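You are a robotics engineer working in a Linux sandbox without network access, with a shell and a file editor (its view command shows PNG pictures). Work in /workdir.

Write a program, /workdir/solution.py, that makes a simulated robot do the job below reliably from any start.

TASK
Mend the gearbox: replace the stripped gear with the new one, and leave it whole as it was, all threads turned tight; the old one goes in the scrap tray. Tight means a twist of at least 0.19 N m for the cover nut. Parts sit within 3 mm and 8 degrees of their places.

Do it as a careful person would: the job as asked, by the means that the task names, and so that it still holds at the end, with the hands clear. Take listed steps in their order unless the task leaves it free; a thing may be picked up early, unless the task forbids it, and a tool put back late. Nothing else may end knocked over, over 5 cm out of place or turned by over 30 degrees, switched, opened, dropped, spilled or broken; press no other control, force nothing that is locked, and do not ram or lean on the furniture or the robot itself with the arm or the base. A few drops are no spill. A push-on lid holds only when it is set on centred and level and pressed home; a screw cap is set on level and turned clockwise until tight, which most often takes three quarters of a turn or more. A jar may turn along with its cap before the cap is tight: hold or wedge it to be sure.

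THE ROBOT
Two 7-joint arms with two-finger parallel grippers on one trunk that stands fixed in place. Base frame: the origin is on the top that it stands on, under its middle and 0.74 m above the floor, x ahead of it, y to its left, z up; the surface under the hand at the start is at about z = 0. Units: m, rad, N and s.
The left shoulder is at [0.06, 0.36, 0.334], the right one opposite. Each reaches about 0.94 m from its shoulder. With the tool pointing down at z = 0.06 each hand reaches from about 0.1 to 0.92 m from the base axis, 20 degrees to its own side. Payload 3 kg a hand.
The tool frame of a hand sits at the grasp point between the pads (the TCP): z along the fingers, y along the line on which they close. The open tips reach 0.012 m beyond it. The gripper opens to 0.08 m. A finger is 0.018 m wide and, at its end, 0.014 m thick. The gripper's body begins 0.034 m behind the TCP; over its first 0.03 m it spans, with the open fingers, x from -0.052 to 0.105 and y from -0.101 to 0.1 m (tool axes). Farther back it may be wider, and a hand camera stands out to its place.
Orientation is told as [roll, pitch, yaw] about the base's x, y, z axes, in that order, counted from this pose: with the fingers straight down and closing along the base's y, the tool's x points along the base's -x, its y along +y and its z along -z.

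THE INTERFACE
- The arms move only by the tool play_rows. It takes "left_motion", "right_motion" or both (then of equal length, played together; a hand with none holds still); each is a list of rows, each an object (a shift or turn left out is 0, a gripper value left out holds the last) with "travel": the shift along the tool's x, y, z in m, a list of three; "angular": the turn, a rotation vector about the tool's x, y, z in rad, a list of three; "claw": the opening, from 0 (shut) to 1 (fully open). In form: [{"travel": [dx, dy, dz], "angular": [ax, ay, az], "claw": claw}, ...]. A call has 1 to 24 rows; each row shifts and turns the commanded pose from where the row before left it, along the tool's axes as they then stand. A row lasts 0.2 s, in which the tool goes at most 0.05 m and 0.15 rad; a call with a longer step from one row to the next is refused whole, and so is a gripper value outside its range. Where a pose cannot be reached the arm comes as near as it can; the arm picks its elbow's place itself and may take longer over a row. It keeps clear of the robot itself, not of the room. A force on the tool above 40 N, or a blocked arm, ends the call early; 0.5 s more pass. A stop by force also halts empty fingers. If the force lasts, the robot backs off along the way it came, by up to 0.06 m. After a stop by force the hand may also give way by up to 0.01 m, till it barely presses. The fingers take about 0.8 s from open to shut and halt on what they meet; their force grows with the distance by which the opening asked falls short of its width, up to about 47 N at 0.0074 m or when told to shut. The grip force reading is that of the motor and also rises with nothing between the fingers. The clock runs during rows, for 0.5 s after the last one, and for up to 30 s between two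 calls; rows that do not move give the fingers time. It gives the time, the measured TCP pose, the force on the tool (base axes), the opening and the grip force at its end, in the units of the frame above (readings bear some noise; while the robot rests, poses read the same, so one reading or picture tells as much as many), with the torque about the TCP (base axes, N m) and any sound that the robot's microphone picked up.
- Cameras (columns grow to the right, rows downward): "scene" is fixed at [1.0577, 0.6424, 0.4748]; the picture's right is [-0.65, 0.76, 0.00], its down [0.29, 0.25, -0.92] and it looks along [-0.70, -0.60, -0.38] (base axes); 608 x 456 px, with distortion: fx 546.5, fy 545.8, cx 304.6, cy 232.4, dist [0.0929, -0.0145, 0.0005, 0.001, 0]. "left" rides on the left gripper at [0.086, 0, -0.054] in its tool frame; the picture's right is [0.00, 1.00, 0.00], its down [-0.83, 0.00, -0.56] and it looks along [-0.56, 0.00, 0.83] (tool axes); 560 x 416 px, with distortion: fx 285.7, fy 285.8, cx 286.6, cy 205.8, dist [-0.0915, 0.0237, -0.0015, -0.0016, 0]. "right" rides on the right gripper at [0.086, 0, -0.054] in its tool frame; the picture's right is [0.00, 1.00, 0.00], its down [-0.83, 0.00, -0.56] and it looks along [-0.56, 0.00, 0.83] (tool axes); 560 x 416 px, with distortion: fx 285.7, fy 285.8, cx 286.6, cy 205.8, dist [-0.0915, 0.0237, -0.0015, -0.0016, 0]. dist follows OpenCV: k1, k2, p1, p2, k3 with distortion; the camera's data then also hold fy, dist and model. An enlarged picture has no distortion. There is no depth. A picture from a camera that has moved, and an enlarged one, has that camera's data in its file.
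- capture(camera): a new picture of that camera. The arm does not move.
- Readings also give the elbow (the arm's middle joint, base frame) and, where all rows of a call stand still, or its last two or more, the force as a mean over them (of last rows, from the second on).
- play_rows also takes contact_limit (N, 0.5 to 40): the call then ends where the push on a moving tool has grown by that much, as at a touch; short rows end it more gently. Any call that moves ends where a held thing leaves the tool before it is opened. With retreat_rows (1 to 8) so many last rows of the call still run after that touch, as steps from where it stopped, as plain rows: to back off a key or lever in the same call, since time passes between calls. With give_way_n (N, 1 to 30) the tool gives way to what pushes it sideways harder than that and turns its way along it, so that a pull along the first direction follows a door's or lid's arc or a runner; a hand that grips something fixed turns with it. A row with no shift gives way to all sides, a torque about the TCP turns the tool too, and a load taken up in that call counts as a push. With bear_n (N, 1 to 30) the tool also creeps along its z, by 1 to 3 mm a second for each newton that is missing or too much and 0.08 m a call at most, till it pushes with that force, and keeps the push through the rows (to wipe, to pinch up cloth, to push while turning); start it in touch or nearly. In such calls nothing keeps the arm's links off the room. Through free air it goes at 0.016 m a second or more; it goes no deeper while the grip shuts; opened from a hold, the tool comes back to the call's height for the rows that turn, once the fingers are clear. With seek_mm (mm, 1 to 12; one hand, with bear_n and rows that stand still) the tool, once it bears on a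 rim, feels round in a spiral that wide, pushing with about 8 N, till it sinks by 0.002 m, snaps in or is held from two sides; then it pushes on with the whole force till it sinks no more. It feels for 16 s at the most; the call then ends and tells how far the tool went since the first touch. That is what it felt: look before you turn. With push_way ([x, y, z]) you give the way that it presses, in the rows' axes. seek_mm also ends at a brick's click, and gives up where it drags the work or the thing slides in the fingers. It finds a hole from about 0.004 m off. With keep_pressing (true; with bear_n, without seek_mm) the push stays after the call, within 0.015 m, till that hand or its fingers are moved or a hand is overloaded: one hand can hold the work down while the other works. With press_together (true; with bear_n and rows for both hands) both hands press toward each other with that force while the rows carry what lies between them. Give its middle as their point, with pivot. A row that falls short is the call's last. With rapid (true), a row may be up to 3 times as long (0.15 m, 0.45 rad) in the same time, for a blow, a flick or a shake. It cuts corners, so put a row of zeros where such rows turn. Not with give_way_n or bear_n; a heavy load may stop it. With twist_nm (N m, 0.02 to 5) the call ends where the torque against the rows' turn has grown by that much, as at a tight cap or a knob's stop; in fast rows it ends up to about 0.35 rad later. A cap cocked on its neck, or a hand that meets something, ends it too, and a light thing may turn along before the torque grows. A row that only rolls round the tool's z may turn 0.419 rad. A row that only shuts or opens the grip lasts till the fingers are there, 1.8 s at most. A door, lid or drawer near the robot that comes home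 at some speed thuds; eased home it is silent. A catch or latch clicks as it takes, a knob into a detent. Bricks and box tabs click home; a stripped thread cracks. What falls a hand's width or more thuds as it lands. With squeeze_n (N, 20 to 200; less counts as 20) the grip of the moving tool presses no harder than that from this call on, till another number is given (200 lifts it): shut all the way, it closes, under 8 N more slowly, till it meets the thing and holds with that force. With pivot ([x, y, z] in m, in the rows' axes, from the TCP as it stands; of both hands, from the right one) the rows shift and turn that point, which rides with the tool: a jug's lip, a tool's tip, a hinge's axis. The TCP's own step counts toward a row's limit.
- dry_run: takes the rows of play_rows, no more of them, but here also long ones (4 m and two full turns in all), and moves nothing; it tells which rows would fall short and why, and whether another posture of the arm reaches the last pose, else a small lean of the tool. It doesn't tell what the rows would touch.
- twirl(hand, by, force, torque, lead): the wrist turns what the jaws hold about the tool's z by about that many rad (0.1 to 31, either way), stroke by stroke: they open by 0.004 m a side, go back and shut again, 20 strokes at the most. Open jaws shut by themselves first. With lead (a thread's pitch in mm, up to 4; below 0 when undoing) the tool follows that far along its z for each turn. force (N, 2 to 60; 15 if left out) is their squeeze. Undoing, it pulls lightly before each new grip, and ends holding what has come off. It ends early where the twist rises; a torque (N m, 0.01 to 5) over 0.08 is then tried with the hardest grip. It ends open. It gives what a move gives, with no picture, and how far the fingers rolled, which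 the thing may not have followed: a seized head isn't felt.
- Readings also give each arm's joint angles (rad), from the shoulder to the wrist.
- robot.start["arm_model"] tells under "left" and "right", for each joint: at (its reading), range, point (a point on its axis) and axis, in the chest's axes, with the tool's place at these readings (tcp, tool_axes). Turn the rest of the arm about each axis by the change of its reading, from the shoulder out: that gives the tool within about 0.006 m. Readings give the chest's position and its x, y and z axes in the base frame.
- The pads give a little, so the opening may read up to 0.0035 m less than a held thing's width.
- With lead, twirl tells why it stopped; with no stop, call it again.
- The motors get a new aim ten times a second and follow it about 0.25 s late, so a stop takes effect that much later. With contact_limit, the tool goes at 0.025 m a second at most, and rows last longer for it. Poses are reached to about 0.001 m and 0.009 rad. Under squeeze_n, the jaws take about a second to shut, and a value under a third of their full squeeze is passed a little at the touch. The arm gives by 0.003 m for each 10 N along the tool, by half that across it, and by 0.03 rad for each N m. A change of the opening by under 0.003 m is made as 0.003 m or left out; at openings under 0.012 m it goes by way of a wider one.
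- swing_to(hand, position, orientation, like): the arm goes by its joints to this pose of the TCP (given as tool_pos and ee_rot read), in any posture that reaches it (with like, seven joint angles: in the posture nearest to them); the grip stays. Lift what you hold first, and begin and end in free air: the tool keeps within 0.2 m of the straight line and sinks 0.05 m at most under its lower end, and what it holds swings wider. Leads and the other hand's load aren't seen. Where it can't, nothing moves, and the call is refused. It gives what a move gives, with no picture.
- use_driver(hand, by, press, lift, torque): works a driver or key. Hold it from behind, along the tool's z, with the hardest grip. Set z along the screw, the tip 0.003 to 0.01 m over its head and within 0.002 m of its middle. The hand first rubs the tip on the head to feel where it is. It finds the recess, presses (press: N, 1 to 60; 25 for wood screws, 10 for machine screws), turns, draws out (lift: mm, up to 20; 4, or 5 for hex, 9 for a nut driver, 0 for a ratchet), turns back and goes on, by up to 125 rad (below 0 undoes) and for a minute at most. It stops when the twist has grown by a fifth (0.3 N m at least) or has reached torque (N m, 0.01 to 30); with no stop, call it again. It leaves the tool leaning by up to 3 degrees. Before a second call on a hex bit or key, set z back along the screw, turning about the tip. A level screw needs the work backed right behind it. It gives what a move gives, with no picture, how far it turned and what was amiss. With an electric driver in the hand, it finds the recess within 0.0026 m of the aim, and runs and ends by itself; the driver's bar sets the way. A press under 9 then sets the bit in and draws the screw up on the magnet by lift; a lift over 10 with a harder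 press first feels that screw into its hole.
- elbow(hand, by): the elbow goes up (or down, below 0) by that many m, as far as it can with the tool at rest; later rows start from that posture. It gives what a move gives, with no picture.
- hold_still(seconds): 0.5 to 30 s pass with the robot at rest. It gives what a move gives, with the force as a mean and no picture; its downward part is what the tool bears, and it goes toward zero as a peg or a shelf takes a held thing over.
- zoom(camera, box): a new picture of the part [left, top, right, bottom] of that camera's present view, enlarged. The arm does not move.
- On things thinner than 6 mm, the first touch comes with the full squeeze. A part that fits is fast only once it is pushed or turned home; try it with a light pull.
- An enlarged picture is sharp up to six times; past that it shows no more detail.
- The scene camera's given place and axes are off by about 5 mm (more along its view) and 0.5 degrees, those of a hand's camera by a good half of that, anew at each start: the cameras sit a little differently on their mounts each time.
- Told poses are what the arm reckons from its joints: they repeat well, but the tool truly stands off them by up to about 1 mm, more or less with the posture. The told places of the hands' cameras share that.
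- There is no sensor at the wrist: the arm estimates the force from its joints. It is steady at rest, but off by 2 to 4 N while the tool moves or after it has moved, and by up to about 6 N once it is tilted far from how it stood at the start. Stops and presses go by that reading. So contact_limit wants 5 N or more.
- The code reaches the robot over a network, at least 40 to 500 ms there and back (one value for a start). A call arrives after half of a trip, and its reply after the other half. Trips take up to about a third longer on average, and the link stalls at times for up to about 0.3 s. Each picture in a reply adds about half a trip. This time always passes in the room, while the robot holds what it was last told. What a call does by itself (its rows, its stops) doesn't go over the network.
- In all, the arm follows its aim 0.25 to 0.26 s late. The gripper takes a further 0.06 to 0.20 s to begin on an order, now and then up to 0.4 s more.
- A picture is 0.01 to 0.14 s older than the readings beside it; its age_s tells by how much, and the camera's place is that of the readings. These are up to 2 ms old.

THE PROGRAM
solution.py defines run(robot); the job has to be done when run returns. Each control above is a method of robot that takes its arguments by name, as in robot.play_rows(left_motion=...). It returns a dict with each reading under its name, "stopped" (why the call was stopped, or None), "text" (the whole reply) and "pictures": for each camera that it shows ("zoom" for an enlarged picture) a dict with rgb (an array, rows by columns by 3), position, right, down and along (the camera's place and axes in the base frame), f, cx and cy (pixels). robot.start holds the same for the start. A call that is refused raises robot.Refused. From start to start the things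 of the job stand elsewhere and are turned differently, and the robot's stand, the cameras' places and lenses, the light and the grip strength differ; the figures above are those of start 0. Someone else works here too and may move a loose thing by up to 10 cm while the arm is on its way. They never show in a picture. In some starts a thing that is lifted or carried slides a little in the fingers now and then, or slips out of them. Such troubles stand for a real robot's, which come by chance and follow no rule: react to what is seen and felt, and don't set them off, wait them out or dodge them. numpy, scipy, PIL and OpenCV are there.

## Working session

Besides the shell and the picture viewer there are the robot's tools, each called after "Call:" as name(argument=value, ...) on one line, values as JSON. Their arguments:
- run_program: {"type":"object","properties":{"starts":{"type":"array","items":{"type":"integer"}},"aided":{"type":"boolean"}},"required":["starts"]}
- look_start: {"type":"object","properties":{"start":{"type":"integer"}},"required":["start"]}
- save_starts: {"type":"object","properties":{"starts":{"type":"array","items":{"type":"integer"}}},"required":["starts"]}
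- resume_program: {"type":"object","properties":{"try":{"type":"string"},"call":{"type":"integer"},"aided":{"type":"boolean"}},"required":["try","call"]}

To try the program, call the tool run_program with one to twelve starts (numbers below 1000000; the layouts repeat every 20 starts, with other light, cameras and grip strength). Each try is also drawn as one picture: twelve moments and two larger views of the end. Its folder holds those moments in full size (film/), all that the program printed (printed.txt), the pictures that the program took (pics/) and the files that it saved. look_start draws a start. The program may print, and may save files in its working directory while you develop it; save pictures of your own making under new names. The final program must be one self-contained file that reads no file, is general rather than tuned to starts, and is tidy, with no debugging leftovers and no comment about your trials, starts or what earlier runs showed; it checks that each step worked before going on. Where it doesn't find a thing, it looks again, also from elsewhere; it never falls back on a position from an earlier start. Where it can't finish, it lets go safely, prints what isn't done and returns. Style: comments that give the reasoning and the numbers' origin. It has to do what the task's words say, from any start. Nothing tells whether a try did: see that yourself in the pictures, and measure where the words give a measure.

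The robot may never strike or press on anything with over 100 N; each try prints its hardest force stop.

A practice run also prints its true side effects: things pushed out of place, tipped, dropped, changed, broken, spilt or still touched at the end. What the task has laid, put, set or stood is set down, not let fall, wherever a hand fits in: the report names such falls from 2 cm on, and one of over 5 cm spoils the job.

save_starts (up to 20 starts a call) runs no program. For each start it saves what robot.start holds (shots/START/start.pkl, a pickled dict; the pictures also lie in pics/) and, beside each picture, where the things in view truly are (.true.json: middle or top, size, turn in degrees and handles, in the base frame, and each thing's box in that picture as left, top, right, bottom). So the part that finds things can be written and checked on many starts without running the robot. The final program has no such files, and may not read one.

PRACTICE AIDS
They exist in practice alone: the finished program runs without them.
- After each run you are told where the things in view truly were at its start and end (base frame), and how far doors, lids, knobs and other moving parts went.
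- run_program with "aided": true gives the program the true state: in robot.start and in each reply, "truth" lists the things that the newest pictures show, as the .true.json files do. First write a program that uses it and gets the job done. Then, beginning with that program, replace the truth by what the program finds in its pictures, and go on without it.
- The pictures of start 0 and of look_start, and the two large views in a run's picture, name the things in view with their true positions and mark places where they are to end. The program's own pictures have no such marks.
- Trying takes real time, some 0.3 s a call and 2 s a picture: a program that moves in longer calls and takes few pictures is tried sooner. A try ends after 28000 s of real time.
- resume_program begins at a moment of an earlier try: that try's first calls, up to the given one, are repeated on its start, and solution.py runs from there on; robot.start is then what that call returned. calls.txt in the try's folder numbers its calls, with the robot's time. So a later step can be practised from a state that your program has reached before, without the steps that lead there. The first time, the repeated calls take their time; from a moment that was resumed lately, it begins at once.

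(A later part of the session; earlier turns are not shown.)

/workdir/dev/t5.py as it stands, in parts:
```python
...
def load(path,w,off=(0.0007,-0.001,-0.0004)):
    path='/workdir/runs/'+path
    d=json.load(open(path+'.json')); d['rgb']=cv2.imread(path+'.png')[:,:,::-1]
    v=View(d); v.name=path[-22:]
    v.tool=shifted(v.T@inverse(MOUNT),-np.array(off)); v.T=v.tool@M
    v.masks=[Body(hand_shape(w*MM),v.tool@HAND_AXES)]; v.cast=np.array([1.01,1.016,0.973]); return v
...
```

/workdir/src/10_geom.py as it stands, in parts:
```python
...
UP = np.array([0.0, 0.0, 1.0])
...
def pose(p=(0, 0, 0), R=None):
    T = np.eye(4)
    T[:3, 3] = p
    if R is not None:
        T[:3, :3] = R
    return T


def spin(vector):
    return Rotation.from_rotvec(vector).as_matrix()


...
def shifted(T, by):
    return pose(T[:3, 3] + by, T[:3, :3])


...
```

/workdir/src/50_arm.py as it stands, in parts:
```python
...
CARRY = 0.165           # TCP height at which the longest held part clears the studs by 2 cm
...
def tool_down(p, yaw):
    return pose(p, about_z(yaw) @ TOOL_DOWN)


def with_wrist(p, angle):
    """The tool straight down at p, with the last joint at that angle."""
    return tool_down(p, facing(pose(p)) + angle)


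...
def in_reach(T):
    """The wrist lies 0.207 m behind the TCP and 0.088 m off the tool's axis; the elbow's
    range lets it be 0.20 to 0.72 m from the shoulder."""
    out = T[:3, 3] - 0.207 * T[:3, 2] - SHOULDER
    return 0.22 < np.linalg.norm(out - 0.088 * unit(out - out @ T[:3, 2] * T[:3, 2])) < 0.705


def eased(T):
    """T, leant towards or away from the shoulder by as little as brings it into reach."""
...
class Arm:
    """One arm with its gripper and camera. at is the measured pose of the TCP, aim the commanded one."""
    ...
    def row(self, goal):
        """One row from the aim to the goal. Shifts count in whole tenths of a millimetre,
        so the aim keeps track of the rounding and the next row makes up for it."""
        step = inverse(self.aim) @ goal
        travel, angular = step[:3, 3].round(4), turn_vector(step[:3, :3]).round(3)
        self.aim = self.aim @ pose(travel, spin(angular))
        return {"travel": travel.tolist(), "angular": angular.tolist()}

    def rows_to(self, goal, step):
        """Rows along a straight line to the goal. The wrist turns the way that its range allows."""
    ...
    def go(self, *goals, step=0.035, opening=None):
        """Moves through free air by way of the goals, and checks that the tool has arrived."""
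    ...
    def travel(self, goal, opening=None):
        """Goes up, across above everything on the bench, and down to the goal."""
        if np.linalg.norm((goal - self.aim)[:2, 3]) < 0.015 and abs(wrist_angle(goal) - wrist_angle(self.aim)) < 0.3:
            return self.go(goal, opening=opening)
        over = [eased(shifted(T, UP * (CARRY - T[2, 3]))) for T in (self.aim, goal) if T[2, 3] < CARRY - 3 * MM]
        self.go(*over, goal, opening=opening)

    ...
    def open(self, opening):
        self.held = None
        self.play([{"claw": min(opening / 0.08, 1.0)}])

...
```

```bash
cd /workdir; cat src/60_job.py
```

```text
# --------------------------------------------------------------------------------------
# The job
# --------------------------------------------------------------------------------------

HOVER = 0.045           # this far over a grip, the part is in the middle of the hand's picture
LEAD = 1 * MM / (2 * math.pi)   # per rad: the studs' thread has a pitch of 1 mm, and a nut runs six turns on it
STROKE = math.radians(300)      # the last joint's range allows this much at a time
TIGHT = 0.28            # N m: half as much again as asked; the pads slip at 0.4 to 0.55
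# Hand poses (x, y, yaw) from which the bench is seen from all sides.
LOOKOUTS = [(0.47, 0.12, 0.0), (0.5, 0.12, -math.pi), (0.62, 0.2, -1.6), (0.65, 0.04, 1.2), (0.76, 0.15, -math.pi)]


def meshing(seat, teeth, pinion):
    """The seat's pose, turned so that a wheel on it has a gap where the pinion has a tooth."""
    line = math.atan2(*(pinion - seat)[1::-1, 3])
    phase = (heading(pinion) - line - math.pi) * PINION_TEETH
    return pose(seat[:3, 3], about_z(line + (math.pi - phase) / teeth))


def around(point, radius):
    return point + radius * np.vstack([np.eye(3), -np.eye(3)])


class Job:
    def __init__(self, robot):
        self.robot, self.arm = robot, Arm(robot, "left")
        self.frame, self.tray, self.cover, self.output = frame(), tray(), cover(), output_gear()
        self.old, self.new = middle_gear("stripped gear", BROWN, 0.75), middle_gear("new gear", GREY)
        self.nuts = [nut("first nut"), nut("second nut")]
        self.seats = {self.cover: COVER_SEAT, self.output: OUTPUT_SEAT, self.old: MIDDLE_SEAT,
                      self.new: MIDDLE_SEAT, **dict(zip(self.nuts, NUT_SEATS))}
        self.fitted = set(self.seats) - {self.new}      # the parts that are in the gearbox
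        self.pinions = {}                               # for a gear: the pinion that it must mesh with, in the frame
        self.side_view = None
        self.bare = np.zeros(BENCH.shape[:2], bool)     # where the board was bare when last seen
        self.board_colour = None
        self.fence = np.zeros((0, 3))                   # points that keep the hand off the leaflet

    def others(self, part):
        return [p for p in (self.frame, self.tray, *self.seats) if p is not part and p.T is not None]

    # ---- Looking ---------------------------------------------------------------------

    def look_out(self, near=None, first=0):
        """Wide views: from above a given place, if there is one, then from all round."""
        stations = [tool_down([x, y, 0.3], yaw) for x, y, yaw in LOOKOUTS[first:] + LOOKOUTS[:first]]
        if near is not None:
            x, y, _ = near - 0.04 * about_z(facing(pose(near)))[:, 0]
            stations.insert(0, with_wrist([x, max(y, -0.02), 0.26], 0))
        for station in stations:
            self.arm.travel(eased(station), 0.08)
            yield self.arm.look()

    def search(self, part, views, floors=(BOARD / 2,)):
        """Finds a part in the first of the wide views that shows it."""
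        others = self.others(part)
        for wide in views:
            for floor in floors:
                for spot in colour_spots(wide, part, floor + part.middle[2], others, 3):
                    close = self.arm.look(around(spot, 1.6 * part.radius))
                    score, T = find(close, part, spot, floor, others)
                    if score > part.enough:
                        part.T = T
                        return
        raise Trouble(f"the {part.name} is nowhere to be seen")

    def see(self, part, freedom=FREE):
        """Measures a part near where it is thought to be. Returns whether it is there."""
        view, others = self.arm.look(carry(part.T, part.corners + 6 * MM * np.sign(part.corners - part.middle))), self.others(part)
        score, T = refine([view], part, part.T, freedom, 2.5 * MM, others)
        if score < CLEAR:
            floor = carry(part.T, part.corners)[:, 2].min()
            score, T = max((score, T), find(view, part, part.centre(), floor, others, [part.T[:3, :3]]), key=lambda f: f[0])
        if score > part.enough:
            part.T = T
        return score > part.enough

    def centre_on(self, part, wrist):
        """Takes the open hand, which is round a nut on its stud, onto the nut's axis and to that angle of
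        the last joint. On the way it looks from two opposite sides, which cancels the camera's errors."""
        views = []
        for angle in (wrist - math.copysign(math.pi, wrist), wrist):
            self.arm.roll(wrist_angle(self.arm.aim) - angle)
            views.append(self.arm.look(around(part.centre(), part.radius + 5 * MM)))
        score, T = refine(views, part, part.T, LEVEL, 2.5 * MM, self.others(part))
        if score > part.enough:
            part.T = T
            self.arm.go(with_wrist(carry(T, part.grip), wrist), step=SLOW)
        return score > part.enough

    def see_held(self):
        """Measures how the part sits in the fingers now. Returns whether that could be seen."""
        part = self.arm.held
        view = self.arm.look(around(part.centre(), part.radius + 5 * MM))
        # If it has slid, it has most likely slid down.
        for slid in (0, 4, 8):
            score, T = refine([view], part, shifted(part.T, -slid * MM * UP), FREE, 2 * MM, [])
            if score > part.enough:
                part.T = T
                self.arm.hold(part)
                return True
        return False

    def see_frame(self):
        """Measures the frame, which stands loose and creeps under small pushes."""
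        view = self.arm.look(carry(self.frame.T, self.frame.corners))
        others = self.others(self.frame)
        score, T = refine([view], self.frame, self.frame.T, FLAT, 2.5 * MM, others)
        if score < self.frame.enough:
            return None
        # One view is vague along its line of sight; the one from the side makes up for that while it holds.
        if self.side_view and np.linalg.norm((T - self.frame.T)[:3, 3]) < 0.7 * MM:
            body = Body(FRAME, T)
            fit([view, self.side_view], body, FLAT, 1 * MM, others)
            T = body.T
        self.place_frame(T)
        return view

    def place_frame(self, T):
        for part in self.fitted:
            part.T = T @ (self.seats[part] if part.T is None else inverse(self.frame.T) @ part.T)
        self.frame.T = T

    def find_gearbox(self, views):
        """Finds the frame with all that is in it."""
        box = gearbox([(part, self.seats[part]) for part in self.fitted])
        held = [self.arm.held] if self.arm.held else []
        for view in views:
            for spot in colour_spots(view, box, BOARD + box.middle[2], held, 2):
                score, T = find(view, box, spot, BOARD, held)
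                if score > box.enough:
                    # Its two ends are much alike. Once it is known which is which, they don't swap.
                    angle = heading(T)
                    if self.frame.T is not None:
                        angle = heading(self.frame.T) + wrap(angle - heading(self.frame.T), math.pi)
                    self.place_frame(pose([*T[:2, 3], BOARD], about_z(angle)))
                    self.side_view = None
                    return
        raise Trouble("the gearbox is nowhere to be seen")

    def survey(self):
        """Finds the things, and the camera's true place on the hand."""
        right = Arm(self.robot, "right")
        right.go(shifted(right.aim, UP * (0.45 - right.aim[2, 3])), tool_down([0.45, -0.3, 0.45], 0), step=0.045)
        if not any(self.calibrate(self.look_out(first=first)) for first in range(3)):
            raise Trouble("the pictures of the gearbox don't agree")
        self.search(self.new, self.noting(self.look_out()))
        self.search(self.tray, self.noting(self.look_out(first=1)), [BOARD])
        # The leaflet stands just behind the board's right edge, and leans away from it.
        edge = np.percentile(BENCH[self.bare][:, 1], 0.5) - 0.015
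        self.fence = np.array([(x, edge - 0.3 * z, z) for x in np.arange(0.1, 1, 0.01) for z in np.arange(0, 0.3, 0.01)])

    def calibrate(self, wide_views):
        """Finds the gearbox and turns the camera round it: whatever then seems to move is the mount's
        error. It also learns grey from the cover. Returns whether the pictures agreed."""
        self.find_gearbox(wide_views)
        box = gearbox([(part, self.seats[part]) for part in self.fitted])
        box.T = self.frame.T
        views = [self.arm.look(carry(box.T, box.corners))]
        for angle in np.linspace(WRIST_HIGH - 0.3, WRIST_LOW + 0.3, 4):
            self.arm.travel(with_wrist([*box.T[:2, 3], 0.2], angle))
            views.append(self.arm.look(carry(box.T, box.corners)))
        mount = calibrate(views, [find(v, box, box.centre(), BOARD, [], [box.T[:3, :3]])[1] for v in views], box)
        # Only the boss on the cover, which is off centre, tells the gearbox's ends apart.
        score, T = max(((match(views, Body(COVER[1:], T @ COVER_SEAT)), T)
                        for T in (box.T, box.T @ pose(R=about_z(math.pi)))), key=lambda found: found[0])
        if min(score, match(views, box)) < box.enough:
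            return False
        self.place_frame(refine(views, box, T, FLAT, 1 * MM, [], shakes=0)[1])
        plate = carry(T, [(x * MM, y * MM, 90 * MM) for x in (-55, -45, 30, 40, 50) for y in (-12, 0, 12)])
        grey = np.median(np.vstack([view.sample(view.rgb, plate) for view in views]), axis=0)
        self.arm.mount, self.arm.cast = mount, grey / grey.mean()
        ring = carry(T, along_outline(slab(230, 130, 20) * MM, 5 * MM)[0] @ np.eye(3)[:2])
        board = np.median(np.vstack([view.sample(view.rgb, ring, [box]) for view in views]), axis=0) / self.arm.cast
        self.board_colour = board / board.sum()
        return True

    def note_board(self, view):
        """Notes where the view shows bare board: coloured as round the gearbox, and as light as its surroundings."""
        others, colours = self.others(None), view.colours()
        light = cv2.GaussianBlur(view.rgb[..., 1], (0, 0), 1)
        even = np.abs(light / (cv2.medianBlur(light, 61) + 1.0) - 1) < 0.25
        bare = on_bench(view, even & (likeness(colours, self.board_colour) > 0.5), BOARD, others) > 0.9
        self.bare = np.where(on_bench(view, view.valid, BOARD, others) > 0.9, bare, self.bare)

    def noting(self, views):
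        for view in views:
            self.note_board(view)
            yield view

    def inspect(self):
        """Looks into the gearbox from the side, and measures the frame."""
        for _ in range(3):
            sides = [tool_down([*self.frame.T[:2, 3], CARRY], heading(self.frame.T) + a) for a in (-1.57, 1.57)]
            self.arm.travel(min(sides, key=lambda T: abs(wrist_angle(T) + 0.8)), 0.06)
            self.side_view = None
            self.side_view = self.see_frame()
            if self.side_view:
                return
            self.find_gearbox(self.look_out(self.frame.centre()))
        raise Trouble("the frame can't be measured")

    # ---- Choosing poses --------------------------------------------------------------

    def room(self, T, opening, part):
        """The hand's clearance at T from everything but the part."""
        return clearance(T, opening, np.vstack([self.fence] + [carry(p.T, p.corners) for p in self.others(part)]))

    def handiest(self, tools, opening, part):
        """Of these tool poses, one in reach and with room that leans and turns the hand least; or None."""
        best = (math.inf, None)
        for T in tools:
            wrist, tilt = wrist_angle(T), math.pi - lean(T)
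            cost = 0.1 * abs(wrist - wrist_angle(self.arm.aim)) + 3 * tilt
            if cost < best[0] and WRIST_LOW <= wrist <= WRIST_HIGH and in_reach(T) and in_reach(shifted(T, HOVER * UP)):
                room = self.room(T, opening, part)
                cost += max(0, 1 - room / (15 * MM)) * 3
                if room > 3 * MM and cost < best[0]:
                    best = cost, T
        return best[1]

    def grasp_for(self, part):
        """The tool pose at which to take a part that stands more or less upright."""
        if part in self.nuts and part in self.fitted:
            return with_wrist(carry(part.T, part.grip), WRIST_LOW + math.pi)
        # Small measured leans are the measurement's own error.
        T = part.T if lean(part.T) > 0.06 else pose(part.T[:3, 3], about_z(heading(part.T)))
        yaws = np.linspace(0, 2 * math.pi, 24 if part.teeth else 2, endpoint=False)
        # A hand that leans about the line of its pads dips a fingertip's corner, 9 mm from that line.
        tools = [T @ pose(part.grip + 9 * MM * abs(math.sin(dip)) * UP, about_z(yaw) @ TOOL_DOWN @ spin([0, dip, 0]))
                 for dip in np.radians([0, -10, 10, -20, 20, -30, 30]) for yaw in yaws]
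        grasp = self.handiest(tools, part.width + 16 * MM, part)
        if grasp is None:
            raise Trouble(f"there is no room for the hand at the {part.name}")
        return grasp

    def parking(self):
        """The tool pose that stands the held part on bare board, near the gearbox but out of the way."""
        part = self.arm.held
        margin = cv2.distanceTransform(self.bare.astype(np.uint8), cv2.DIST_L2, 5) * CELL
        spots = BENCH[::4, ::4][margin[::4, ::4] > 0.03]
        upright = shortest_turn(part.T[:3, 2], UP) @ part.T[:3, :3]
        taken = KDTree(np.vstack([carry(p.T, p.corners)[:, :2] for p in self.others(part)]))
        for spot in sorted(spots, key=lambda s: np.linalg.norm(s - self.frame.T[:2, 3])):
            tools = []
            for turn in np.radians(np.arange(0, 360, 30)):
                T = pose([*spot, BOARD], about_z(turn) @ upright)
                outline = carry(T, part.corners[::3])[:, :2]
                cells = np.round((outline - BENCH[0, 0]) / CELL).astype(int).clip(0, np.array(margin.shape) - 1)
                # 5 cm between the parts lets the open fingers in at any of them.
                if margin[cells[:, 0], cells[:, 1]].min() > 0.015 and taken.query(outline)[0].min() > 0.05:
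                    tools.append(T @ inverse(self.arm.in_hand))
            tool = self.handiest([T for T in tools if self.room(T, 0.04, part) > 0.015], 0.04, part)
            if tool is not None:
                return tool
        raise Trouble(f"there is no free place for the {part.name}")

    # ---- Taking and putting down -----------------------------------------------------

    def approach(self, part):
        """Brings the open hand over the part, wherever that is by now. Returns the grasp."""
        for _ in range(6):
            hover = shifted(self.grasp_for(part), HOVER * UP)
            self.arm.travel(hover, part.width + 16 * MM)
            if self.see(part, LEVEL if part in self.fitted else FREE):
                grasp = self.grasp_for(part)
                if np.linalg.norm((grasp - hover)[:2, 3]) < 0.01 and np.abs((grasp - hover)[:3, :3]).max() < 0.3:
                    return grasp
            elif part in self.fitted:
                self.find_gearbox(self.look_out(self.frame.centre()))
            else:
                self.search(part, self.look_out(part.centre()))
        raise Trouble(f"the {part.name} can't be measured")

    def take(self, part):
        """Grips the part and lifts it clear."""
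        screwed = part in self.nuts and part in self.fitted
        for _ in range(4):
            grasp = self.approach(part)
            self.arm.go(shifted(grasp, 0.025 * UP))
            self.arm.feel(grasp, 4 * MM, 2 * TOUCH)
            if self.arm.at[2, 3] - grasp[2, 3] < 3 * MM and (not screwed or self.centre_on(part, WRIST_LOW)):
                self.arm.shut(200 if screwed else SQUEEZE)
                if abs(self.arm.opening - part.width) < 3.5 * MM:
                    break
                self.arm.open(part.width + 16 * MM)
            self.arm.go(shifted(self.arm.aim, HOVER * UP), step=SLOW)
        else:
            raise Trouble(f"the {part.name} can't be gripped")
        if screwed:
            self.unscrew(part)
        self.arm.hold(part)
        # A part in the gearbox comes straight up till its foot is over the studs' tips.
        rise = BOARD + 107 * MM - part.T[2, 3] if part in self.fitted else 0.02
        self.fitted.discard(part)
        clear = shifted(self.arm.aim, rise * UP)
        for _ in range(3):
            if not self.arm.feel(clear, 4 * MM, 2 * TOUCH):
                return
            self.arm.feel(shifted(self.arm.aim, -3 * MM * UP))
        raise Trouble(f"the {part.name} is stuck")

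    def unscrew(self, part):
        """Turns the gripped nut off its stud, and ends holding it."""
        for stroke in range(14):
            # Seven strokes are just under the thread's six turns; from there on the nut rises no further.
            self.arm.roll(-STROKE, -LEAD * STROKE * (stroke < 7))
            low = self.arm.aim
            # Drawn up by 2.5 mm, the arm pulls with 8 N on a nut that is still on the thread.
            if stroke >= 7:
                self.arm.play(self.arm.rows_to(shifted(low, 2.5 * MM * UP), 1 * MM) + [{}])
            pull = -self.arm.unload(part.width + 9 * MM)[0]
            if stroke >= 7:
                self.arm.go(low)
                if pull < 2:
                    self.arm.shut()
                    part.T = self.arm.at @ pose(R=TOOL_DOWN) @ pose(-part.grip)
                    return
            self.arm.roll(STROKE)
            self.arm.shut()
        raise Trouble(f"the {part.name} doesn't come off")

    def set_down(self, tool, floor):
        """Lowers the held part to that tool pose till it stands on the floor, and lets go.
        Returns False, and still holds the part, if something is in the way."""
        part, above = self.arm.held, self.arm.aim
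        self.see_held()
        tool = shifted(tool, UP * (floor - carry(tool @ self.arm.in_hand, part.corners)[:, 2].min()))
        # The mat is 11 mm below the board, should the part have missed that.
        if not self.arm.feel(shifted(tool, 5 * MM * UP), 4 * MM) and not self.arm.feel(shifted(tool, -16 * MM * UP)):
            raise Trouble(f"the {part.name} finds nothing to stand on")
        if self.arm.at[2, 3] - tool[2, 3] > 4 * MM:
            self.arm.go(above, step=SLOW)
            return False
        self.let_go()
        if lean(part.T) > 0.03:         # it has dropped back onto its foot
            part.T = pose([*part.T[:2, 3], floor], about_z(heading(part.T)))
        if not self.see(part):
            self.search(part, self.look_out(part.centre()))
        return True

    def let_go(self):
        self.arm.open(self.arm.opening + 16 * MM)
        self.arm.go(eased(shifted(self.arm.aim, HOVER * UP)), step=SLOW)

    def park(self):
        """Stands the held part on the board."""
        part, tool = self.arm.held, self.parking()
        self.arm.travel(shifted(tool, HOVER * UP))
        if self.set_down(tool, BOARD):
            return True
        self.bare &= np.linalg.norm(BENCH - tool[:2, 3], axis=2) > part.radius
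        return False

    def scrap(self):
        """Stands the held part in the tray."""
        part = self.arm.held
        for _ in range(4):
            spot = self.tray.T[:3, 3] + 0.01 * about_z(facing(self.tray.T))[:, 0]       # a little easier to reach
            self.arm.travel(eased(with_wrist([*spot[:2], 0.12], 0)))
            was = self.tray.T
            if not self.see(self.tray):
                self.search(self.tray, self.look_out(self.tray.centre()), [BOARD])
            elif np.linalg.norm((self.tray.T - was)[:2, 3]) < 0.005:
                floor = BOARD + 4 * MM
                tool = eased(with_wrist([*spot[:2], floor + part.grip[2]], 0))
                return self.set_down(tool, floor) and self.in_tray(part)
        raise Trouble("the scrap tray can't be measured")

    def in_tray(self, part):
        return (np.abs(carry(inverse(self.tray.T), part.centre())) < [0.05, 0.04, 0.035]).all()

    # ---- Putting together ------------------------------------------------------------

    def seat_tool(self, part):
        """The tool pose that puts the held part on its seat."""
        seat = self.frame.T @ self.seats[part]
        if part in self.nuts:
            tool = with_wrist(seat[:3, 3], WRIST_HIGH - 0.03)
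            return shifted(tool, seat[:3, 3] - (tool @ self.arm.in_hand)[:3, 3])
        if part in self.pinions:
            seat = meshing(seat, part.teeth, self.frame.T @ self.pinions[part])
        turns = np.linspace(0, 2 * math.pi, part.teeth or 1, endpoint=False)
        return self.handiest([seat @ pose(R=about_z(a)) @ inverse(self.arm.in_hand) for a in turns],
                             part.width + 16 * MM, part)

    def sits_true(self, part):
        """Whether the held part hangs as it was gripped, near enough to be fitted."""
        in_hand = self.arm.in_hand
        off = carry(in_hand, part.grip)
        return lean(in_hand) > math.pi - 0.07 and np.abs(off).max() < 5 * MM

    def over_seat(self, part):
        """Brings the held part to 9 mm over the studs' tips, in line with its seat. Returns the tool
        pose on the seat, or None if the part must be gripped afresh."""
        for _ in range(3):
            tool = self.seat_tool(part)
            if tool is None:
                break
            # Right under the cover, the frame would be hidden from the camera.
            self.arm.travel(shifted(tool, [0, 0.07 * (part is self.cover), CARRY - tool[2, 3]]))
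            if not self.see_frame():
                self.find_gearbox(self.look_out(self.frame.centre()))
                continue
            tool = self.seat_tool(part) if self.see_held() and self.sits_true(part) else None
            if tool is not None:
                self.arm.travel(shifted(tool, UP * (107 * MM - self.seats[part][2, 3])))
            return tool
        return None

    def fit_in(self):
        """Lowers the held gear or cover onto its seat."""
        part = self.arm.held
        tool = self.over_seat(part)
        if tool is None:
            self.park()
            return False
        above = self.arm.aim
        # Should tooth land on tooth, the gear is turned by quarters of a tooth.
        for quarter in (0, 1, -1, 2) if part.teeth else (0,):
            turned = pose(tool[:3, 3], about_z(quarter * math.pi / 2 / (part.teeth or 1)) @ tool[:3, :3])
            if quarter:
                self.arm.go(shifted(turned, UP * (self.arm.aim[2, 3] + 3 * MM - tool[2, 3])), step=SLOW)
            self.arm.feel(shifted(turned, -4 * MM * UP))
            short = self.arm.at[2, 3] - tool[2, 3]
            if short < 1.5 * MM:
                self.let_go()
                self.fitted.add(part)
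                return self.is_seated(part)
            if short > 12 * MM:         # more than the teeth are high: it has missed its shaft
                break
        self.arm.feel(above, 4 * MM, 2 * TOUCH)
        return False

    def is_seated(self, part):
        self.inspect()
        if not self.see(part, LEVEL):
            return False
        off = inverse(self.frame.T @ self.seats[part]) @ part.T
        return np.linalg.norm(off[:3, 3]) < 1.5 * MM and (part.teeth > 0 or abs(heading(off)) < 0.05)

    def see_pinion(self, gear, shape, T):
        """Notes how the pinion at T stands, with which the gear will have to mesh."""
        view = self.arm.look(around(carry(T, [0, 0, shape[0].z1]), 0.018))
        others = [Body([prism for prism in p.shape if prism.rims], p.T) for p in self.others(None)]
        self.pinions[gear] = inverse(self.frame.T) @ tooth_phase([view], shape, T, others)[1]

    def screw_on(self):
        """Sets the held nut on its stud and turns it tight."""
        part = self.arm.held
        tool = self.over_seat(part)
        if tool is None:
            self.park()
            return False
        # The nut slips 4 mm over the stud's point, and rests on the thread 6 mm above its seat.
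        above = self.arm.aim
        self.arm.feel(tool, 1 * MM)
        if self.arm.at[2, 3] - tool[2, 3] > 8 * MM:
            self.arm.seek()
        if self.arm.at[2, 3] - tool[2, 3] > 8 * MM:
            self.arm.go(above, step=SLOW)
            return False
        # The first stroke, about the nut's own axis, catches the thread. Then the hand is centred on it.
        self.arm.roll(STROKE, LEAD * STROKE + 0.5 * MM, 0.14, self.arm.in_hand[:3, 3] * [1, 1, 0])
        self.arm.open(part.width + 14 * MM)
        self.fitted.add(part)
        tight = self.centre_on(part, WRIST_HIGH) and self.run_down(part)
        self.arm.go(shifted(self.arm.aim, HOVER * UP), step=SLOW)
        return tight and self.is_seated(part)

    def run_down(self, part):
        """Turns the nut between the open fingers down its thread. Returns whether it came tight."""
        turned = STROKE
        while turned < 10 * 2 * math.pi:
            # The thread is five turns long at least. From there on the hand turns slowly, since the stop comes late.
            early, start = turned + STROKE < 5.1 * 2 * math.pi, wrist_angle(self.arm.aim)
            stroke = start - WRIST_LOW
            self.arm.shut(SQUEEZE if early else 200)
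            if early:
                self.arm.roll(stroke, LEAD * stroke)
            elif self.arm.roll(stroke - 0.15, LEAD * stroke * (turned < 6 * 2 * math.pi), 0.08, twist_nm=0.25):
                # The reading ripples by as much as stopped the turn, so the nut's twist is measured afresh.
                self.arm.roll(0.12, rate=0.06)
            if self.arm.unload(part.width + 9 * MM)[1] > TIGHT and not early:
                return True
            turned += start - wrist_angle(self.arm.aim)
            if wrist_angle(self.arm.aim) < WRIST_LOW + 1:
                self.arm.roll(wrist_angle(self.arm.aim) - WRIST_HIGH)
        return False

    # ---- The steps -------------------------------------------------------------------

    def bring(self, part, put):
        """Takes the part and puts it away with put, which tells whether that worked."""
        for _ in range(6):
            try:
                if self.arm.held is None:
                    self.take(part)
                if put():
                    return
            except Slipped:
                print(f"The {part.name} has slipped out of the fingers.")
                self.search(part, self.look_out(part.centre()))
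        raise Trouble(f"the {part.name} won't go to its place")

    def fit_new_gear(self):
        self.inspect()
        self.see_pinion(self.new, MOTOR_PINION, self.frame.T @ pose([MOTOR_SHAFT * MM, 0, 0]))
        self.bring(self.new, self.fit_in)

    def fit_output_gear(self):
        self.see_pinion(self.output, MIDDLE_PINION, self.new.T)
        self.bring(self.output, self.fit_in)

    def steps(self):
        return [("find the things", self.survey),
                *[(f"take the {n.name} off", lambda n=n: self.bring(n, self.park)) for n in self.nuts],
                ("take the cover off", lambda: self.bring(self.cover, self.park)),
                ("take the output gear out", lambda: self.bring(self.output, self.park)),
                ("put the stripped gear in the tray", lambda: self.bring(self.old, self.scrap)),
                ("fit the new gear", self.fit_new_gear),
                ("fit the output gear", self.fit_output_gear),
                ("fit the cover", lambda: self.bring(self.cover, self.fit_in)),
                *[(f"screw the {n.name} tight", lambda n=n: self.bring(n, self.screw_on)) for n in self.nuts]]

    def withdraw(self):
        """Puts down whatever is still held, and takes the hand clear."""
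        with contextlib.suppress(Trouble, Slipped, self.robot.Refused):
            if self.arm.held:
                self.park()
        with contextlib.suppress(Trouble, Slipped, self.robot.Refused):
            if not self.arm.held:
                self.arm.open(self.arm.opening + 10 * MM)
            self.arm.go(eased(shifted(self.arm.aim, UP * (0.28 - self.arm.aim[2, 3]))))


def run(robot):
    job = Job(robot)
    steps = job.steps()
    for done, (name, step) in enumerate(steps):
        try:
            step()
        except (Trouble, robot.Refused) as why:
            print(f"Stopped, because {why}. Not done: {'; '.join(name for name, _ in steps[done:])}.")
            break
        print(f"Done: {name}.")
    job.withdraw()
```

```bash
cd /workdir; cat dev/hook.py dev/lg.py dev/build.sh dev/mk.sh dev/ed.py; ls runs | tail -30; ls -la runs/013_start4 | head -20
```

```text
# ======== development only: log every call and reply ========
import pickle as _pk, time as _time, sys as _sys, traceback as _tb
_run = run
def _line(name, kw, r):
    side = 'right' if 'right_motion' in kw else 'left'
    rows = kw.get(side + '_motion')
    opts = {k: v for k, v in kw.items() if not k.endswith('_motion')}
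    if 'clock' not in r: return '%s %s' % (name, opts)
    return '%s %s %s| t %.0f p %s r %s F %s Tz %s w %s q7 %s %s' % (name.replace('play_rows', 'rows'), len(rows) if rows else '', ''.join('%s=%s ' % (k[:5], v) for k, v in opts.items()), r['clock'], '%.1f %.1f %.1f' % tuple(np.array(r[side+'_tool_pos']) / MM), '%.3f %.3f %.3f' % tuple(r[side+'_ee_rot']), '%.0f %.0f %.0f' % tuple(r[side+'_force']), r[side+'_wrist_torque'][2], r[side+'_gripper_width'], r[side+'_joint angles'][6],
        ' '.join(l for l in r['text'].split('\n') if not l.startswith(('clock', 'left_', 'right_', 'chest', 'truth', 'left joints', 'right joints')))[:200])
def _strip(r):
    r = dict(r); r['pictures'] = {k: {**v, 'rgb': cv2.imencode('.png', v['rgb'])[1].tobytes()} for k, v in r.get('pictures', {}).items()}; return r
def _unstrip(r):
    r = dict(r); r['pictures'] = {k: {**v, 'rgb': cv2.imdecode(np.frombuffer(v['rgb'], np.uint8), 1)} for k, v in r['pictures'].items()}; return r
def _records(path):
    out = []
    with open(path, 'rb') as f:
        while True:
            try: out.append(_pk.load(f))
            except EOFError: return out
class _Log:
    def __init__(s, robot, past=()):
        s.r, s.n, s.past = robot, 0, list(past)
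        s.Refused = robot.Refused
        s.start = _unstrip(s.past[0][2]) if s.past else robot.start
        s.f = open('log.pkl', 'wb'); s.t = open('log.txt', 'w', buffering=1)
        _pk.dump(('start', {}, _strip(s.start)), s.f)
    def __getattr__(s, name):
        def call(**kw):
            s.n += 1
            if s.n < len(s.past):
                assert s.past[s.n][0] == name, (s.n, name, s.past[s.n][0]); r = _unstrip(s.past[s.n][2])
            else: r = getattr(s.r, name)(**kw)
            _pk.dump((name, kw, _strip(r)), s.f); s.f.flush()
            s.t.write('%d [%s] %s\n' % (s.n, '>'.join(f.name for f in _tb.extract_stack()[:-1] if f.name in vars(Job))[-28:], _line(name, kw, r)))
            return r
        return call
def _watch(log, name):
    f = globals()[name]
    def g(*a, **k):
        out = f(*a, **k); caller = _sys._getframe(1).f_code.co_name
        if caller != 'find':
            part = a[1]; T = out[1]; v = a[0][0] if isinstance(a[0], list) else a[0]
            rel = inverse(v.tool) @ T
            log.t.write('      %s<%s %s %.2f at %s head %.1f lean %.1f | in tool %s\n' % (name, caller, getattr(part, 'name', ''), out[0], np.round(T[:3, 3] / MM, 2), math.degrees(heading(T)), math.degrees(lean(T)), np.round(rel[:3, 3] / MM, 2)))
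            if _SHOW: _SHOW(log.n, name, caller, a, out)
        return out
    globals()[name] = g
_SHOW = None
_PAST = None
def run(robot):
    np.set_printoptions(suppress=True)
    log = _Log(robot, _records(_PAST[0])[:_PAST[1] + 1] if _PAST else ())
    for name in ('refine', 'find', 'tooth_phase'): _watch(log, name)
    c = calibrate
    def cal(*a):
        m = c(*a); d = inverse(MOUNT) @ m; log.t.write('      mount %s %s\n' % (np.round(d[:3, 3] / MM, 2), np.round(turn_vector(d[:3, :3]), 4))); return m
    globals()['calibrate'] = cal
    t = _time.process_time()
    try: _run(log)
    finally: print('calls', log.n, 'cpu %.0f' % (_time.process_time() - t))
import json, glob, os, sys, pickle, time
for p in sorted(glob.glob('/workdir/src/*.py')): exec(compile(open(p).read(),p,'exec'))
np.set_printoptions(precision=4,suppress=True,linewidth=200)
def records(run):
    out=[]
    with open(glob.glob(f'/workdir/runs/{run}*/log.pkl')[0],'rb') as f:
        while True:
            try: out.append(pickle.load(f))
            except EOFError: return out
def reading(L,n):
    while 'clock' not in L[n][2] or L[n][0]=='play_rows' and 'left_tool_pos' not in L[n][2]: n-=1
    return L[n][2]
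def view(L,n,mount=None,cam=None):
    pics=L[n][2]['pictures']; d=dict(pics[cam] if cam else list(pics.values())[0]); d['rgb']=cv2.imdecode(np.frombuffer(d['rgb'],np.uint8),1)
    v=View(d); r=reading(L,n); v.name=str(n)
    if cam!='scene':
        v.told=v.T
        v.tool=pose(r['left_tool_pos'],v.tool[:3,:3]); v.T=v.tool@(MOUNT if mount is None else mount)
        v.masks=[Body(hand_shape(r['left_gripper_width']),v.tool@HAND_AXES)]
    return v
def overlay(v,bodies=(),s=1,others=(),text=''):
    im=cv2.resize(v.rgb[:,:,::-1],None,fx=s,fy=s,interpolation=cv2.INTER_CUBIC).copy()
    for b in bodies:
        p,w=v.edges(b,[o for o in [*bodies,*others] if o is not b])
        if not len(p): continue
        a=agreement(v,p,w)
        for (x,y),q in zip((v.pixel(p)+0.5)*s-0.5,a): cv2.circle(im,(int(x*16),int(y*16)),14,(0,255,0) if q>0.4 else (255,0,255),-1,cv2.LINE_AA,4)
    cv2.putText(im,getattr(v,'name','')+' '+text,(3,14),0,0.5,(0,255,255))
    return im
def sheet(ims,cols,out='/workdir/pics/b.png'):
    h=max(i.shape[0] for i in ims);w=max(i.shape[1] for i in ims)
    W=np.zeros((h*((len(ims)+cols-1)//cols),w*cols,3),np.uint8)
    for k,i in enumerate(ims): W[(k//cols)*h:(k//cols)*h+i.shape[0],(k%cols)*w:(k%cols)*w+i.shape[1]]=i
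    cv2.imwrite(out,W)
def show(T): return '%s head %.2f lean %.1f'%(np.round(T[:3,3]/MM,2),math.degrees(heading(T)),math.degrees(lean(T)))
import re
def mount_of(run):
    l=[l for l in open(glob.glob(f'/workdir/runs/{run}/log.txt')[0]) if l.strip().startswith('mount')][-1]
    x=[float(a) for a in re.findall(r'-?\d+\.\d*',l)]
    return MOUNT@pose(np.array(x[:3])*MM,spin(x[3:]))
if __name__=='__main__':
    L=records(sys.argv[1]); sheet([overlay(view(L,int(n))) for n in sys.argv[3:]],int(sys.argv[2]))
#!/bin/bash
# build.sh [dev [past_log call]]
cd /workdir; cat src/*.py > solution.py
if [ "$1" = dev ]; then cat dev/hook.py >> solution.py; fi
if [ -n "$2" ]; then echo "_PAST = ('$2', $3)" >> solution.py; fi
python3 -m py_compile solution.py && rm -rf __pycache__ && wc -l solution.py
#!/bin/bash
cd /workdir; dev/build.sh dev >/dev/null; cat "$@" >> solution.py; python3 -m py_compile solution.py && rm -rf __pycache__
def edit(p, pairs):
    p='/workdir/'+p; s=open(p).read()
    for a,b in pairs:
        if isinstance(a,tuple):
            i=s.index(a[0]); j=s.index(a[1],i) if a[1] else len(s); s=s[:i]+b+s[j:]
        else:
            assert s.count(a)==1,(p,a,s.count(a)); s=s.replace(a,b)
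    open(p,'w').write(s)
002_start0
003_start0
004_start0
005_start0
006_start0
007_start0
008_start0
009_start0
010_start0
011_start0
011_start1
012_start0
012_start13
012_start2
012_start5
013_start0
013_start1
013_start10
013_start11
013_start12
013_start13
013_start3
013_start4
013_start6
013_start7
013_start8
013_start9
014_start0
total 11328
drwxr-xr-x  4 agent agent    4096 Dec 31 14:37 .
drwxr-xr-x 30 agent agent    4096 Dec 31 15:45 ..
-rw-r--r--  1 agent agent    2577 Jan  1  1970 calls.txt
drwxr-xr-x  2 agent agent    4096 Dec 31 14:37 film
-rw-r--r--  1 agent agent 1511419 Jan  1  1970 film.png
-rw-r--r--  1 agent agent 9954953 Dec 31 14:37 log.pkl
-rw-r--r--  1 agent agent   17002 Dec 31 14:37 log.txt
drwxr-xr-x  2 agent agent    4096 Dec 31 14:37 pics
-rw-r--r--  1 agent agent     408 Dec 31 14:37 printed.txt
-rw-r--r--  1 agent agent   73779 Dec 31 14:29 solution.py
```

```bash
cd /workdir; dev/build.sh; for s in 4 9 10 13; do echo == $s; cat runs/013_start$s/printed.txt; grep -n -i -B3 -A2 "thud\|left the\|slipp" runs/013_start$s/log.txt | cut -c1-260 | head -40; done
```

```text
1384 solution.py
== 4
Done: find the things.
Done: take the first nut off.
The second nut has slipped out of the fingers.
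Stopped, because there is no room for the hand at the second nut. Not done: take the second nut off; take the cover off; take the output gear out; put the stripped gear in the tray; fit the new gear; fit the output gear; fit the cover; screw the first nut tight; screw the second nut tight.
calls 129 cpu 41
132-114 [bring>take>unscrew] rows 3 | t 254 p 664.3 111.5 127.0 r 0.002 0.004 1.393 F -0 -0 -1 Tz 0.01 w 0.0336 q7 1.754 
133-115 [bring>take>unscrew] rows 1 squee=40 | t 255 p 664.2 111.6 127.0 r 0.001 0.003 1.395 F 0 -1 -1 Tz -0.04 w 0.0247 q7 1.754 
134-116 [bring>take] rows 4 conta=12 | t 256 p 664.0 111.8 136.6 r 0.002 0.003 1.393 F 0 -2 -2 Tz -0.16 w 0.0247 q7 1.754 
135:117 [bring>park] rows 24 | t 261 p 612.9 12.1 164.6 r 0.004 0.000 -0.466 F 1 1 -2 Tz -0.29 w 0.0 q7 0.232 heard: thud stopped in row 16 (left hand): the held thing left the tool; the commanded pose is now the measured one
136-118 [bring>park] rows 3 | t 262 p 612.9 12.1 164.7 r 0.004 0.002 -0.463 F 0 2 -2 Tz -0.25 w 0.0 q7 0.234 
137-119 [bring>search>look_out] rows 5 | t 264 p 579.0 33.4 259.9 r -0.004 -0.004 -0.567 F -0 -1 -1 Tz -0.16 w 0.0799 q7 0.075 
== 9
Done: find the things.
Done: take the first nut off.
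Done: take the second nut off.
Done: take the cover off.
Done: take the output gear out.
Done: put the stripped gear in the tray.
Done: fit the new gear.
Done: fit the output gear.
Done: fit the cover.
Stopped, because there is no room for the hand at the first nut. Not done: screw the first nut tight; screw the second nut tight.
calls 250 cpu 56
== 10
Done: find the things.
Done: take the first nut off.
The second nut has slipped out of the fingers.
The second nut has slipped out of the fingers.
Done: take the second nut off.
Done: take the cover off.
The output gear has slipped out of the fingers.
Stopped, because the output gear is nowhere to be seen. Not done: take the output gear out; put the stripped gear in the tray; fit the new gear; fit the output gear; fit the cover; screw the first nut tight; screw the second nut tight.
calls 215 cpu 86
174-142 [bring>take>unscrew] rows 1 squee=40 | t 317 p 664.0 112.8 127.4 r -0.006 -0.004 1.393 F 0 -0 -0 Tz -0.09 w 0.0246 q7 1.789 
175-143 [bring>take] rows 4 conta=12 | t 318 p 664.0 112.3 136.5 r -0.006 -0.004 1.393 F -1 1 1 Tz -0.08 w 0.0246 q7 1.789 
176-144 [bring>park] rows 24 | t 324 p 592.8 -48.7 165.0 r 0.000 0.004 -1.613 F -0 1 -2 Tz -0.19 w 0.0246 q7 -0.709 
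177:145 [bring>park] rows 7 | t 326 p 590.0 -55.8 78.3 r 0.000 0.002 -1.747 F 1 -1 0 Tz 0.05 w 0.0 q7 -0.782 heard: thud stopped in row 5 (left hand): the held thing left the tool; the commanded pose is now the measured one
178-146 [bring>park] rows 3 | t 327 p 589.9 -55.7 78.4 r -0.002 0.002 -1.747 F 1 -1 1 Tz -0.04 w 0.0 q7 -0.782 
179-147 [bring>search>look_out] rows 14 | t 331 p 557.8 -19.9 260.1 r 0.000 -0.002 -0.649 F -1 0 -0 Tz -0.02 w 0.0798 q7 0.119 
--
187-153 [bring>take] rows 8 conta=12 | t 339 p 590.7 -54.5 31.1 r 0.004 0.003 -1.595 F 0 -0 -0 Tz -0.07 w 0.0423 q7 -0.625 
188-154 [bring>take] rows 1 squee=40 | t 340 p 590.9 -54.4 31.0 r -0.006 0.000 -1.595 F -1 -0 0 Tz -0.12 w 0.0244 q7 -0.634 
189-155 [bring>take] rows 6 conta=12 | t 342 p 590.6 -54.5 50.8 r -0.006 0.000 -1.595 F 0 0 1 Tz -0.19 w 0.0244 q7 -0.641 
190:156 [bring>park] rows 23 | t 345 p 589.4 -42.7 165.4 r -0.016 0.012 -2.472 F 0 -1 0 Tz -0.07 w 0.0038 q7 -1.508 heard: thud stopped in row 12 (left hand): the held thing left the tool; the commanded pose is now the measured one
191-157 [bring>park] rows 3 | t 346 p 589.5 -42.5 165.4 r -0.017 0.012 -2.472 F 0 -1 -0 Tz -0.12 w 0.0 q7 -1.508 
192-158 [bring>search>look_out] rows 16 | t 350 p 557.0 -18.2 260.3 r 0.002 0.000 -0.646 F 0 0 1 Tz -0.28 w 0.0796 q7 0.122 
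--
234-192 [bring>take] rows 4 | t 407 p 563.3 111.9 118.7 r -0.004 0.000 3.000 F -1 -0 -1 Tz -0.08 w 0.038 q7 -2.363 
235-193 [bring>take] rows 8 conta=12 | t 409 p 563.2 111.7 93.3 r -0.004 0.000 3.000 F 0 1 1 Tz -0.03 w 0.038 q7 -2.328 
236-194 [bring>take] rows 1 squee=40 | t 411 p 562.9 112.2 93.4 r -0.004 0.000 3.002 F 2 2 1 Tz 0.01 w 0.0202 q7 -2.328 
237:195 [bring>take] rows 13 conta=12 | t 413 p 563.1 111.8 132.1 r -0.004 0.000 3.002 F 0 -0 0 Tz -0.09 w 0.0046 q7 -2.381 stopped in row 10 (left hand): the held thing left the tool; the commanded pose is now the measured one
238-196 [bring>take] rows 3 | t 414 p 563.1 111.9 132.0 r -0.004 0.000 3.002 F 1 0 0 Tz -0.09 w 0.0 q7 -2.381 
239-197 [bring>search>look_out] rows 24 | t 420 p 527.6 129.4 260.0 r -0.002 0.000 -0.455 F 1 1 -2 Tz -0.13 w 0.0794 q7 0.009 
== 13
Done: find the things.
Done: take the first nut off.
Done: take the second nut off.
Done: take the cover off.
The output gear has slipped out of the fingers.
Stopped, because the output gear is nowhere to be seen. Not done: take the output gear out; put the stripped gear in the tray; fit the new gear; fit the output gear; fit the cover; screw the first nut tight; screw the second nut tight.
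calls 174 cpu 56
181-152 [bring>take] rows 3 | t 353 p 613.8 113.6 117.8 r 0.000 -0.002 0.122 F -2 0 2 Tz 0.11 w 0.038 q7 0.623 
182-153 [bring>take] rows 8 conta=12 | t 355 p 613.3 113.3 92.9 r 0.000 0.000 0.122 F -0 -0 2 Tz 0.16 w 0.038 q7 0.632 
183-154 [bring>take] rows 1 squee=40 | t 357 p 613.2 113.0 93.0 r 0.000 0.000 0.122 F -1 1 2 Tz 0.12 w 0.02 q7 0.632 
184:155 [bring>take] rows 13 conta=12 | t 359 p 613.8 112.9 134.7 r 0.000 -0.002 0.122 F -2 1 0 Tz -0.13 w 0.0044 q7 0.618 stopped in row 11 (left hand): the held thing left the tool; the commanded pose is now the measured one
185-156 [bring>take] rows 3 | t 361 p 613.7 113.0 134.7 r 0.000 -0.002 0.122 F -2 0 1 Tz -0.08 w 0.0 q7 0.616 
186-157 [bring>search>look_out] rows 8 | t 363 p 577.2 129.5 260.2 r 0.000 0.001 -0.421 F -0 0 1 Tz -0.13 w 0.0796 q7 0.031 
```

```bash
cd /workdir; sed -n 135,160p runs/013_start4/log.txt | cut -c1-200; python3 - <<'E'
import pickle
s=pickle.load(open('/workdir/shots/0/start.pkl','rb'))
m=s['arm_model']['left']
print(m)
E
```

```text
117 [bring>park] rows 24 | t 261 p 612.9 12.1 164.6 r 0.004 0.000 -0.466 F 1 1 -2 Tz -0.29 w 0.0 q7 0.232 heard: thud stopped in row 16 (left hand): the held thing left the tool; the commanded pose is
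118 [bring>park] rows 3 | t 262 p 612.9 12.1 164.7 r 0.004 0.002 -0.463 F 0 2 -2 Tz -0.25 w 0.0 q7 0.234 
119 [bring>search>look_out] rows 5 | t 264 p 579.0 33.4 259.9 r -0.004 -0.004 -0.567 F -0 -1 -1 Tz -0.16 w 0.0799 q7 0.075 
120 [bring>search>look_out] capture {'camera': 'left'}
121 [bring>search] zoom {'camera': 'left', 'box': [439, 5, 532, 74]}
      find<search second nut 0.05 at [629.24 239.99  22.45] head -52.4 lean 82.0 | in tool [ 68.66 202.   236.79]
122 [bring>search] zoom {'camera': 'left', 'box': [460, 4, 553, 73]}
      find<search second nut 0.05 at [643.79 251.71  20.45] head -116.5 lean 91.8 | in tool [ 62.71 219.7  238.73]
123 [bring>search] zoom {'camera': 'left', 'box': [418, 0, 511, 69]}
      find<search second nut 0.00 at [602.9  208.96  31.67] head 18.8 lean 84.8 | in tool [ 74.26 161.65 227.67]
124 [bring>search>look_out] rows 7 | t 272 p 470.0 120.1 299.5 r 0.003 -0.002 0.002 F 2 -1 -1 Tz -0.08 w 0.0799 q7 0.476 
125 [bring>search>look_out] capture {'camera': 'left'}
126 [bring>search] zoom {'camera': 'left', 'box': [280, 74, 373, 143]}
      find<search second nut 0.29 at [472.82 175.01 -14.53] head 135.0 lean 99.8 | in tool [ -2.89  53.54 314.27]
127 [bring>search] zoom {'camera': 'left', 'box': [284, 12, 378, 81]}
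      find<search second nut 0.51 at [411.06 154.31  24.36] head 26.4 lean 81.8 | in tool [ 58.95  33.12 275.27]
128 [withdraw] rows 1 | t 278 p 469.9 120.1 299.5 r 0.003 -0.002 0.002 F 2 -1 -1 Tz -0.08 w 0.0799 q7 0.475 
129 [withdraw] rows 3 | t 279 p 469.8 120.2 280.1 r 0.003 -0.002 0.002 F 0 1 -2 Tz 0.03 w 0.0799 q7 0.482 
{'at': [0.09774, -0.38956, 0.05079, 2.41641, 0.02164, 1.11457, 0.13648], 'range': [[-2.86234, 2.86234], [-1.72788, 1.72788], [-2.86234, 2.86234], [0.10472, 3.03687], [-2.86234, 2.86234], [-0.57596, 3.12414], [-3.64774, 2.07694]], 'point': [[0.06, 0.36, 0.0], [0.06, 0.36, 0.0], [-0.0594, 0.3717, 0.2924], [0.016, 0.3601, 0.3237], [0.3933, 0.3069, 0.2284], [0.3933, 0.3069, 0.2284], [0.4805, 0.2951, 0.1214]], 'axis': [[0.0, 0.0, -1.0], [0.0976, 0.9952, 0.0], [0.3779, -0.0371, -0.9251], [0.1443, 0.9894, 0.0193], [-0.8894, 0.1211, 0.4409], [0.1348, 0.9909, -0.0002], [0.0004, 0.0001, 1.0]], 'slides': [False, False, False, False, False, False, False], 'tcp': [0.4805, 0.2951, 0.0214], 'tool_axes': [[-1.0, -0.0013, 0.0004], [-0.0013, 1.0, -0.0001], [-0.0004, -0.0001, -1.0]]}
```

```bash
cd /workdir; python3 dev/lg.py 013_start4 2 120 125; ls runs/013_start4/film
```

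```text
00_0s.png
01_23s.png
02_53s.png
03_66s.png
04_83s.png
05_103s.png
06_127s.png
07_154s.png
08_181s.png
09_204s.png
10_241s.png
11_279s.png
```

View /workdir/pics/b.png

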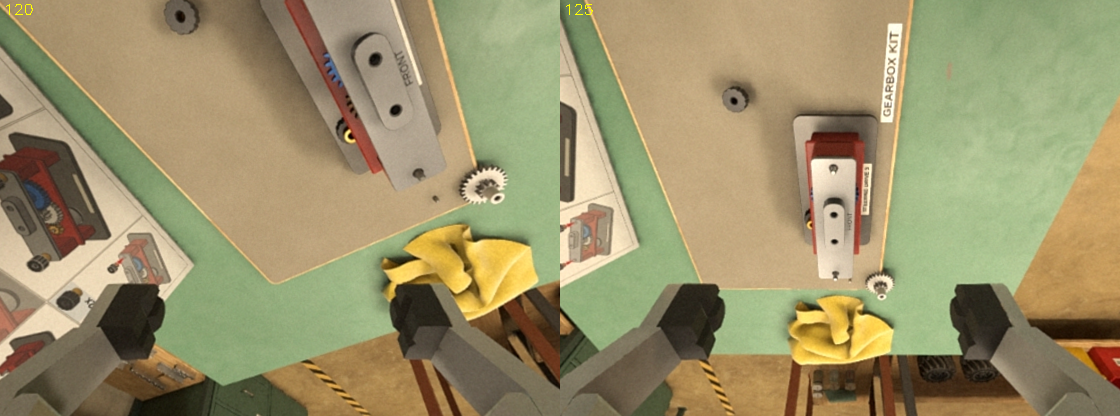

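```bash
cd /workdir; cat > dev/exp2.py <<'E'

def _run(robot):
    import json
    arm = Arm(robot, "left")
    right = Arm(robot, "right")
    right.go(shifted(right.aim, UP * (0.45 - right.aim[2, 3])), tool_down([0.45, -0.3, 0.45], 0), step=0.045)
    out = []
    first = True
    for p in [(0.6, 0.07), (0.55, -0.03), (0.42, 0.05), (0.72, 0.0), (0.62, 0.17)]:
        arm.travel(eased(with_wrist([*p, 0.2], -0.8)))
        for w in np.radians([-190, -160, -135, -90, -45, 0, 45, 75, 100]):
            for dip in (-30, 30, 45):
                up = with_wrist([*p, CARRY], w)
                T = shifted(up @ pose(R=spin([0, math.radians(dip), 0])), UP * (0.03 - CARRY))
                if not in_reach(T):
                    out.append((p, w, dip, 'unreach')); continue
                aim = arm.aim
                rows = []
                for g in (eased(up), eased(shifted(T, UP * (CARRY - 0.03))), T):
                    aim0 = arm.aim
                    fine = arm.rows_to(g, 0.05); arm.aim = aim0
                    poses = [aim0]
                    for r in fine: poses.append(poses[-1] @ pose(r['travel'], spin(r['angular'])))
                    for k in np.unique(np.linspace(0, len(fine), 5).round().astype(int))[1:]: rows.append(arm.row(poses[k]))
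                arm.aim = aim
                r = robot.dry_run(left_motion=rows)
                if first: print({k: v for k, v in r.items() if k != 'pictures'}); first = False
                out.append((p, w, dip, r['text']))
    json.dump(out, open('dry.json', 'w'))
E
dev/mk.sh dev/exp2.py
```

```text
(no output)
```

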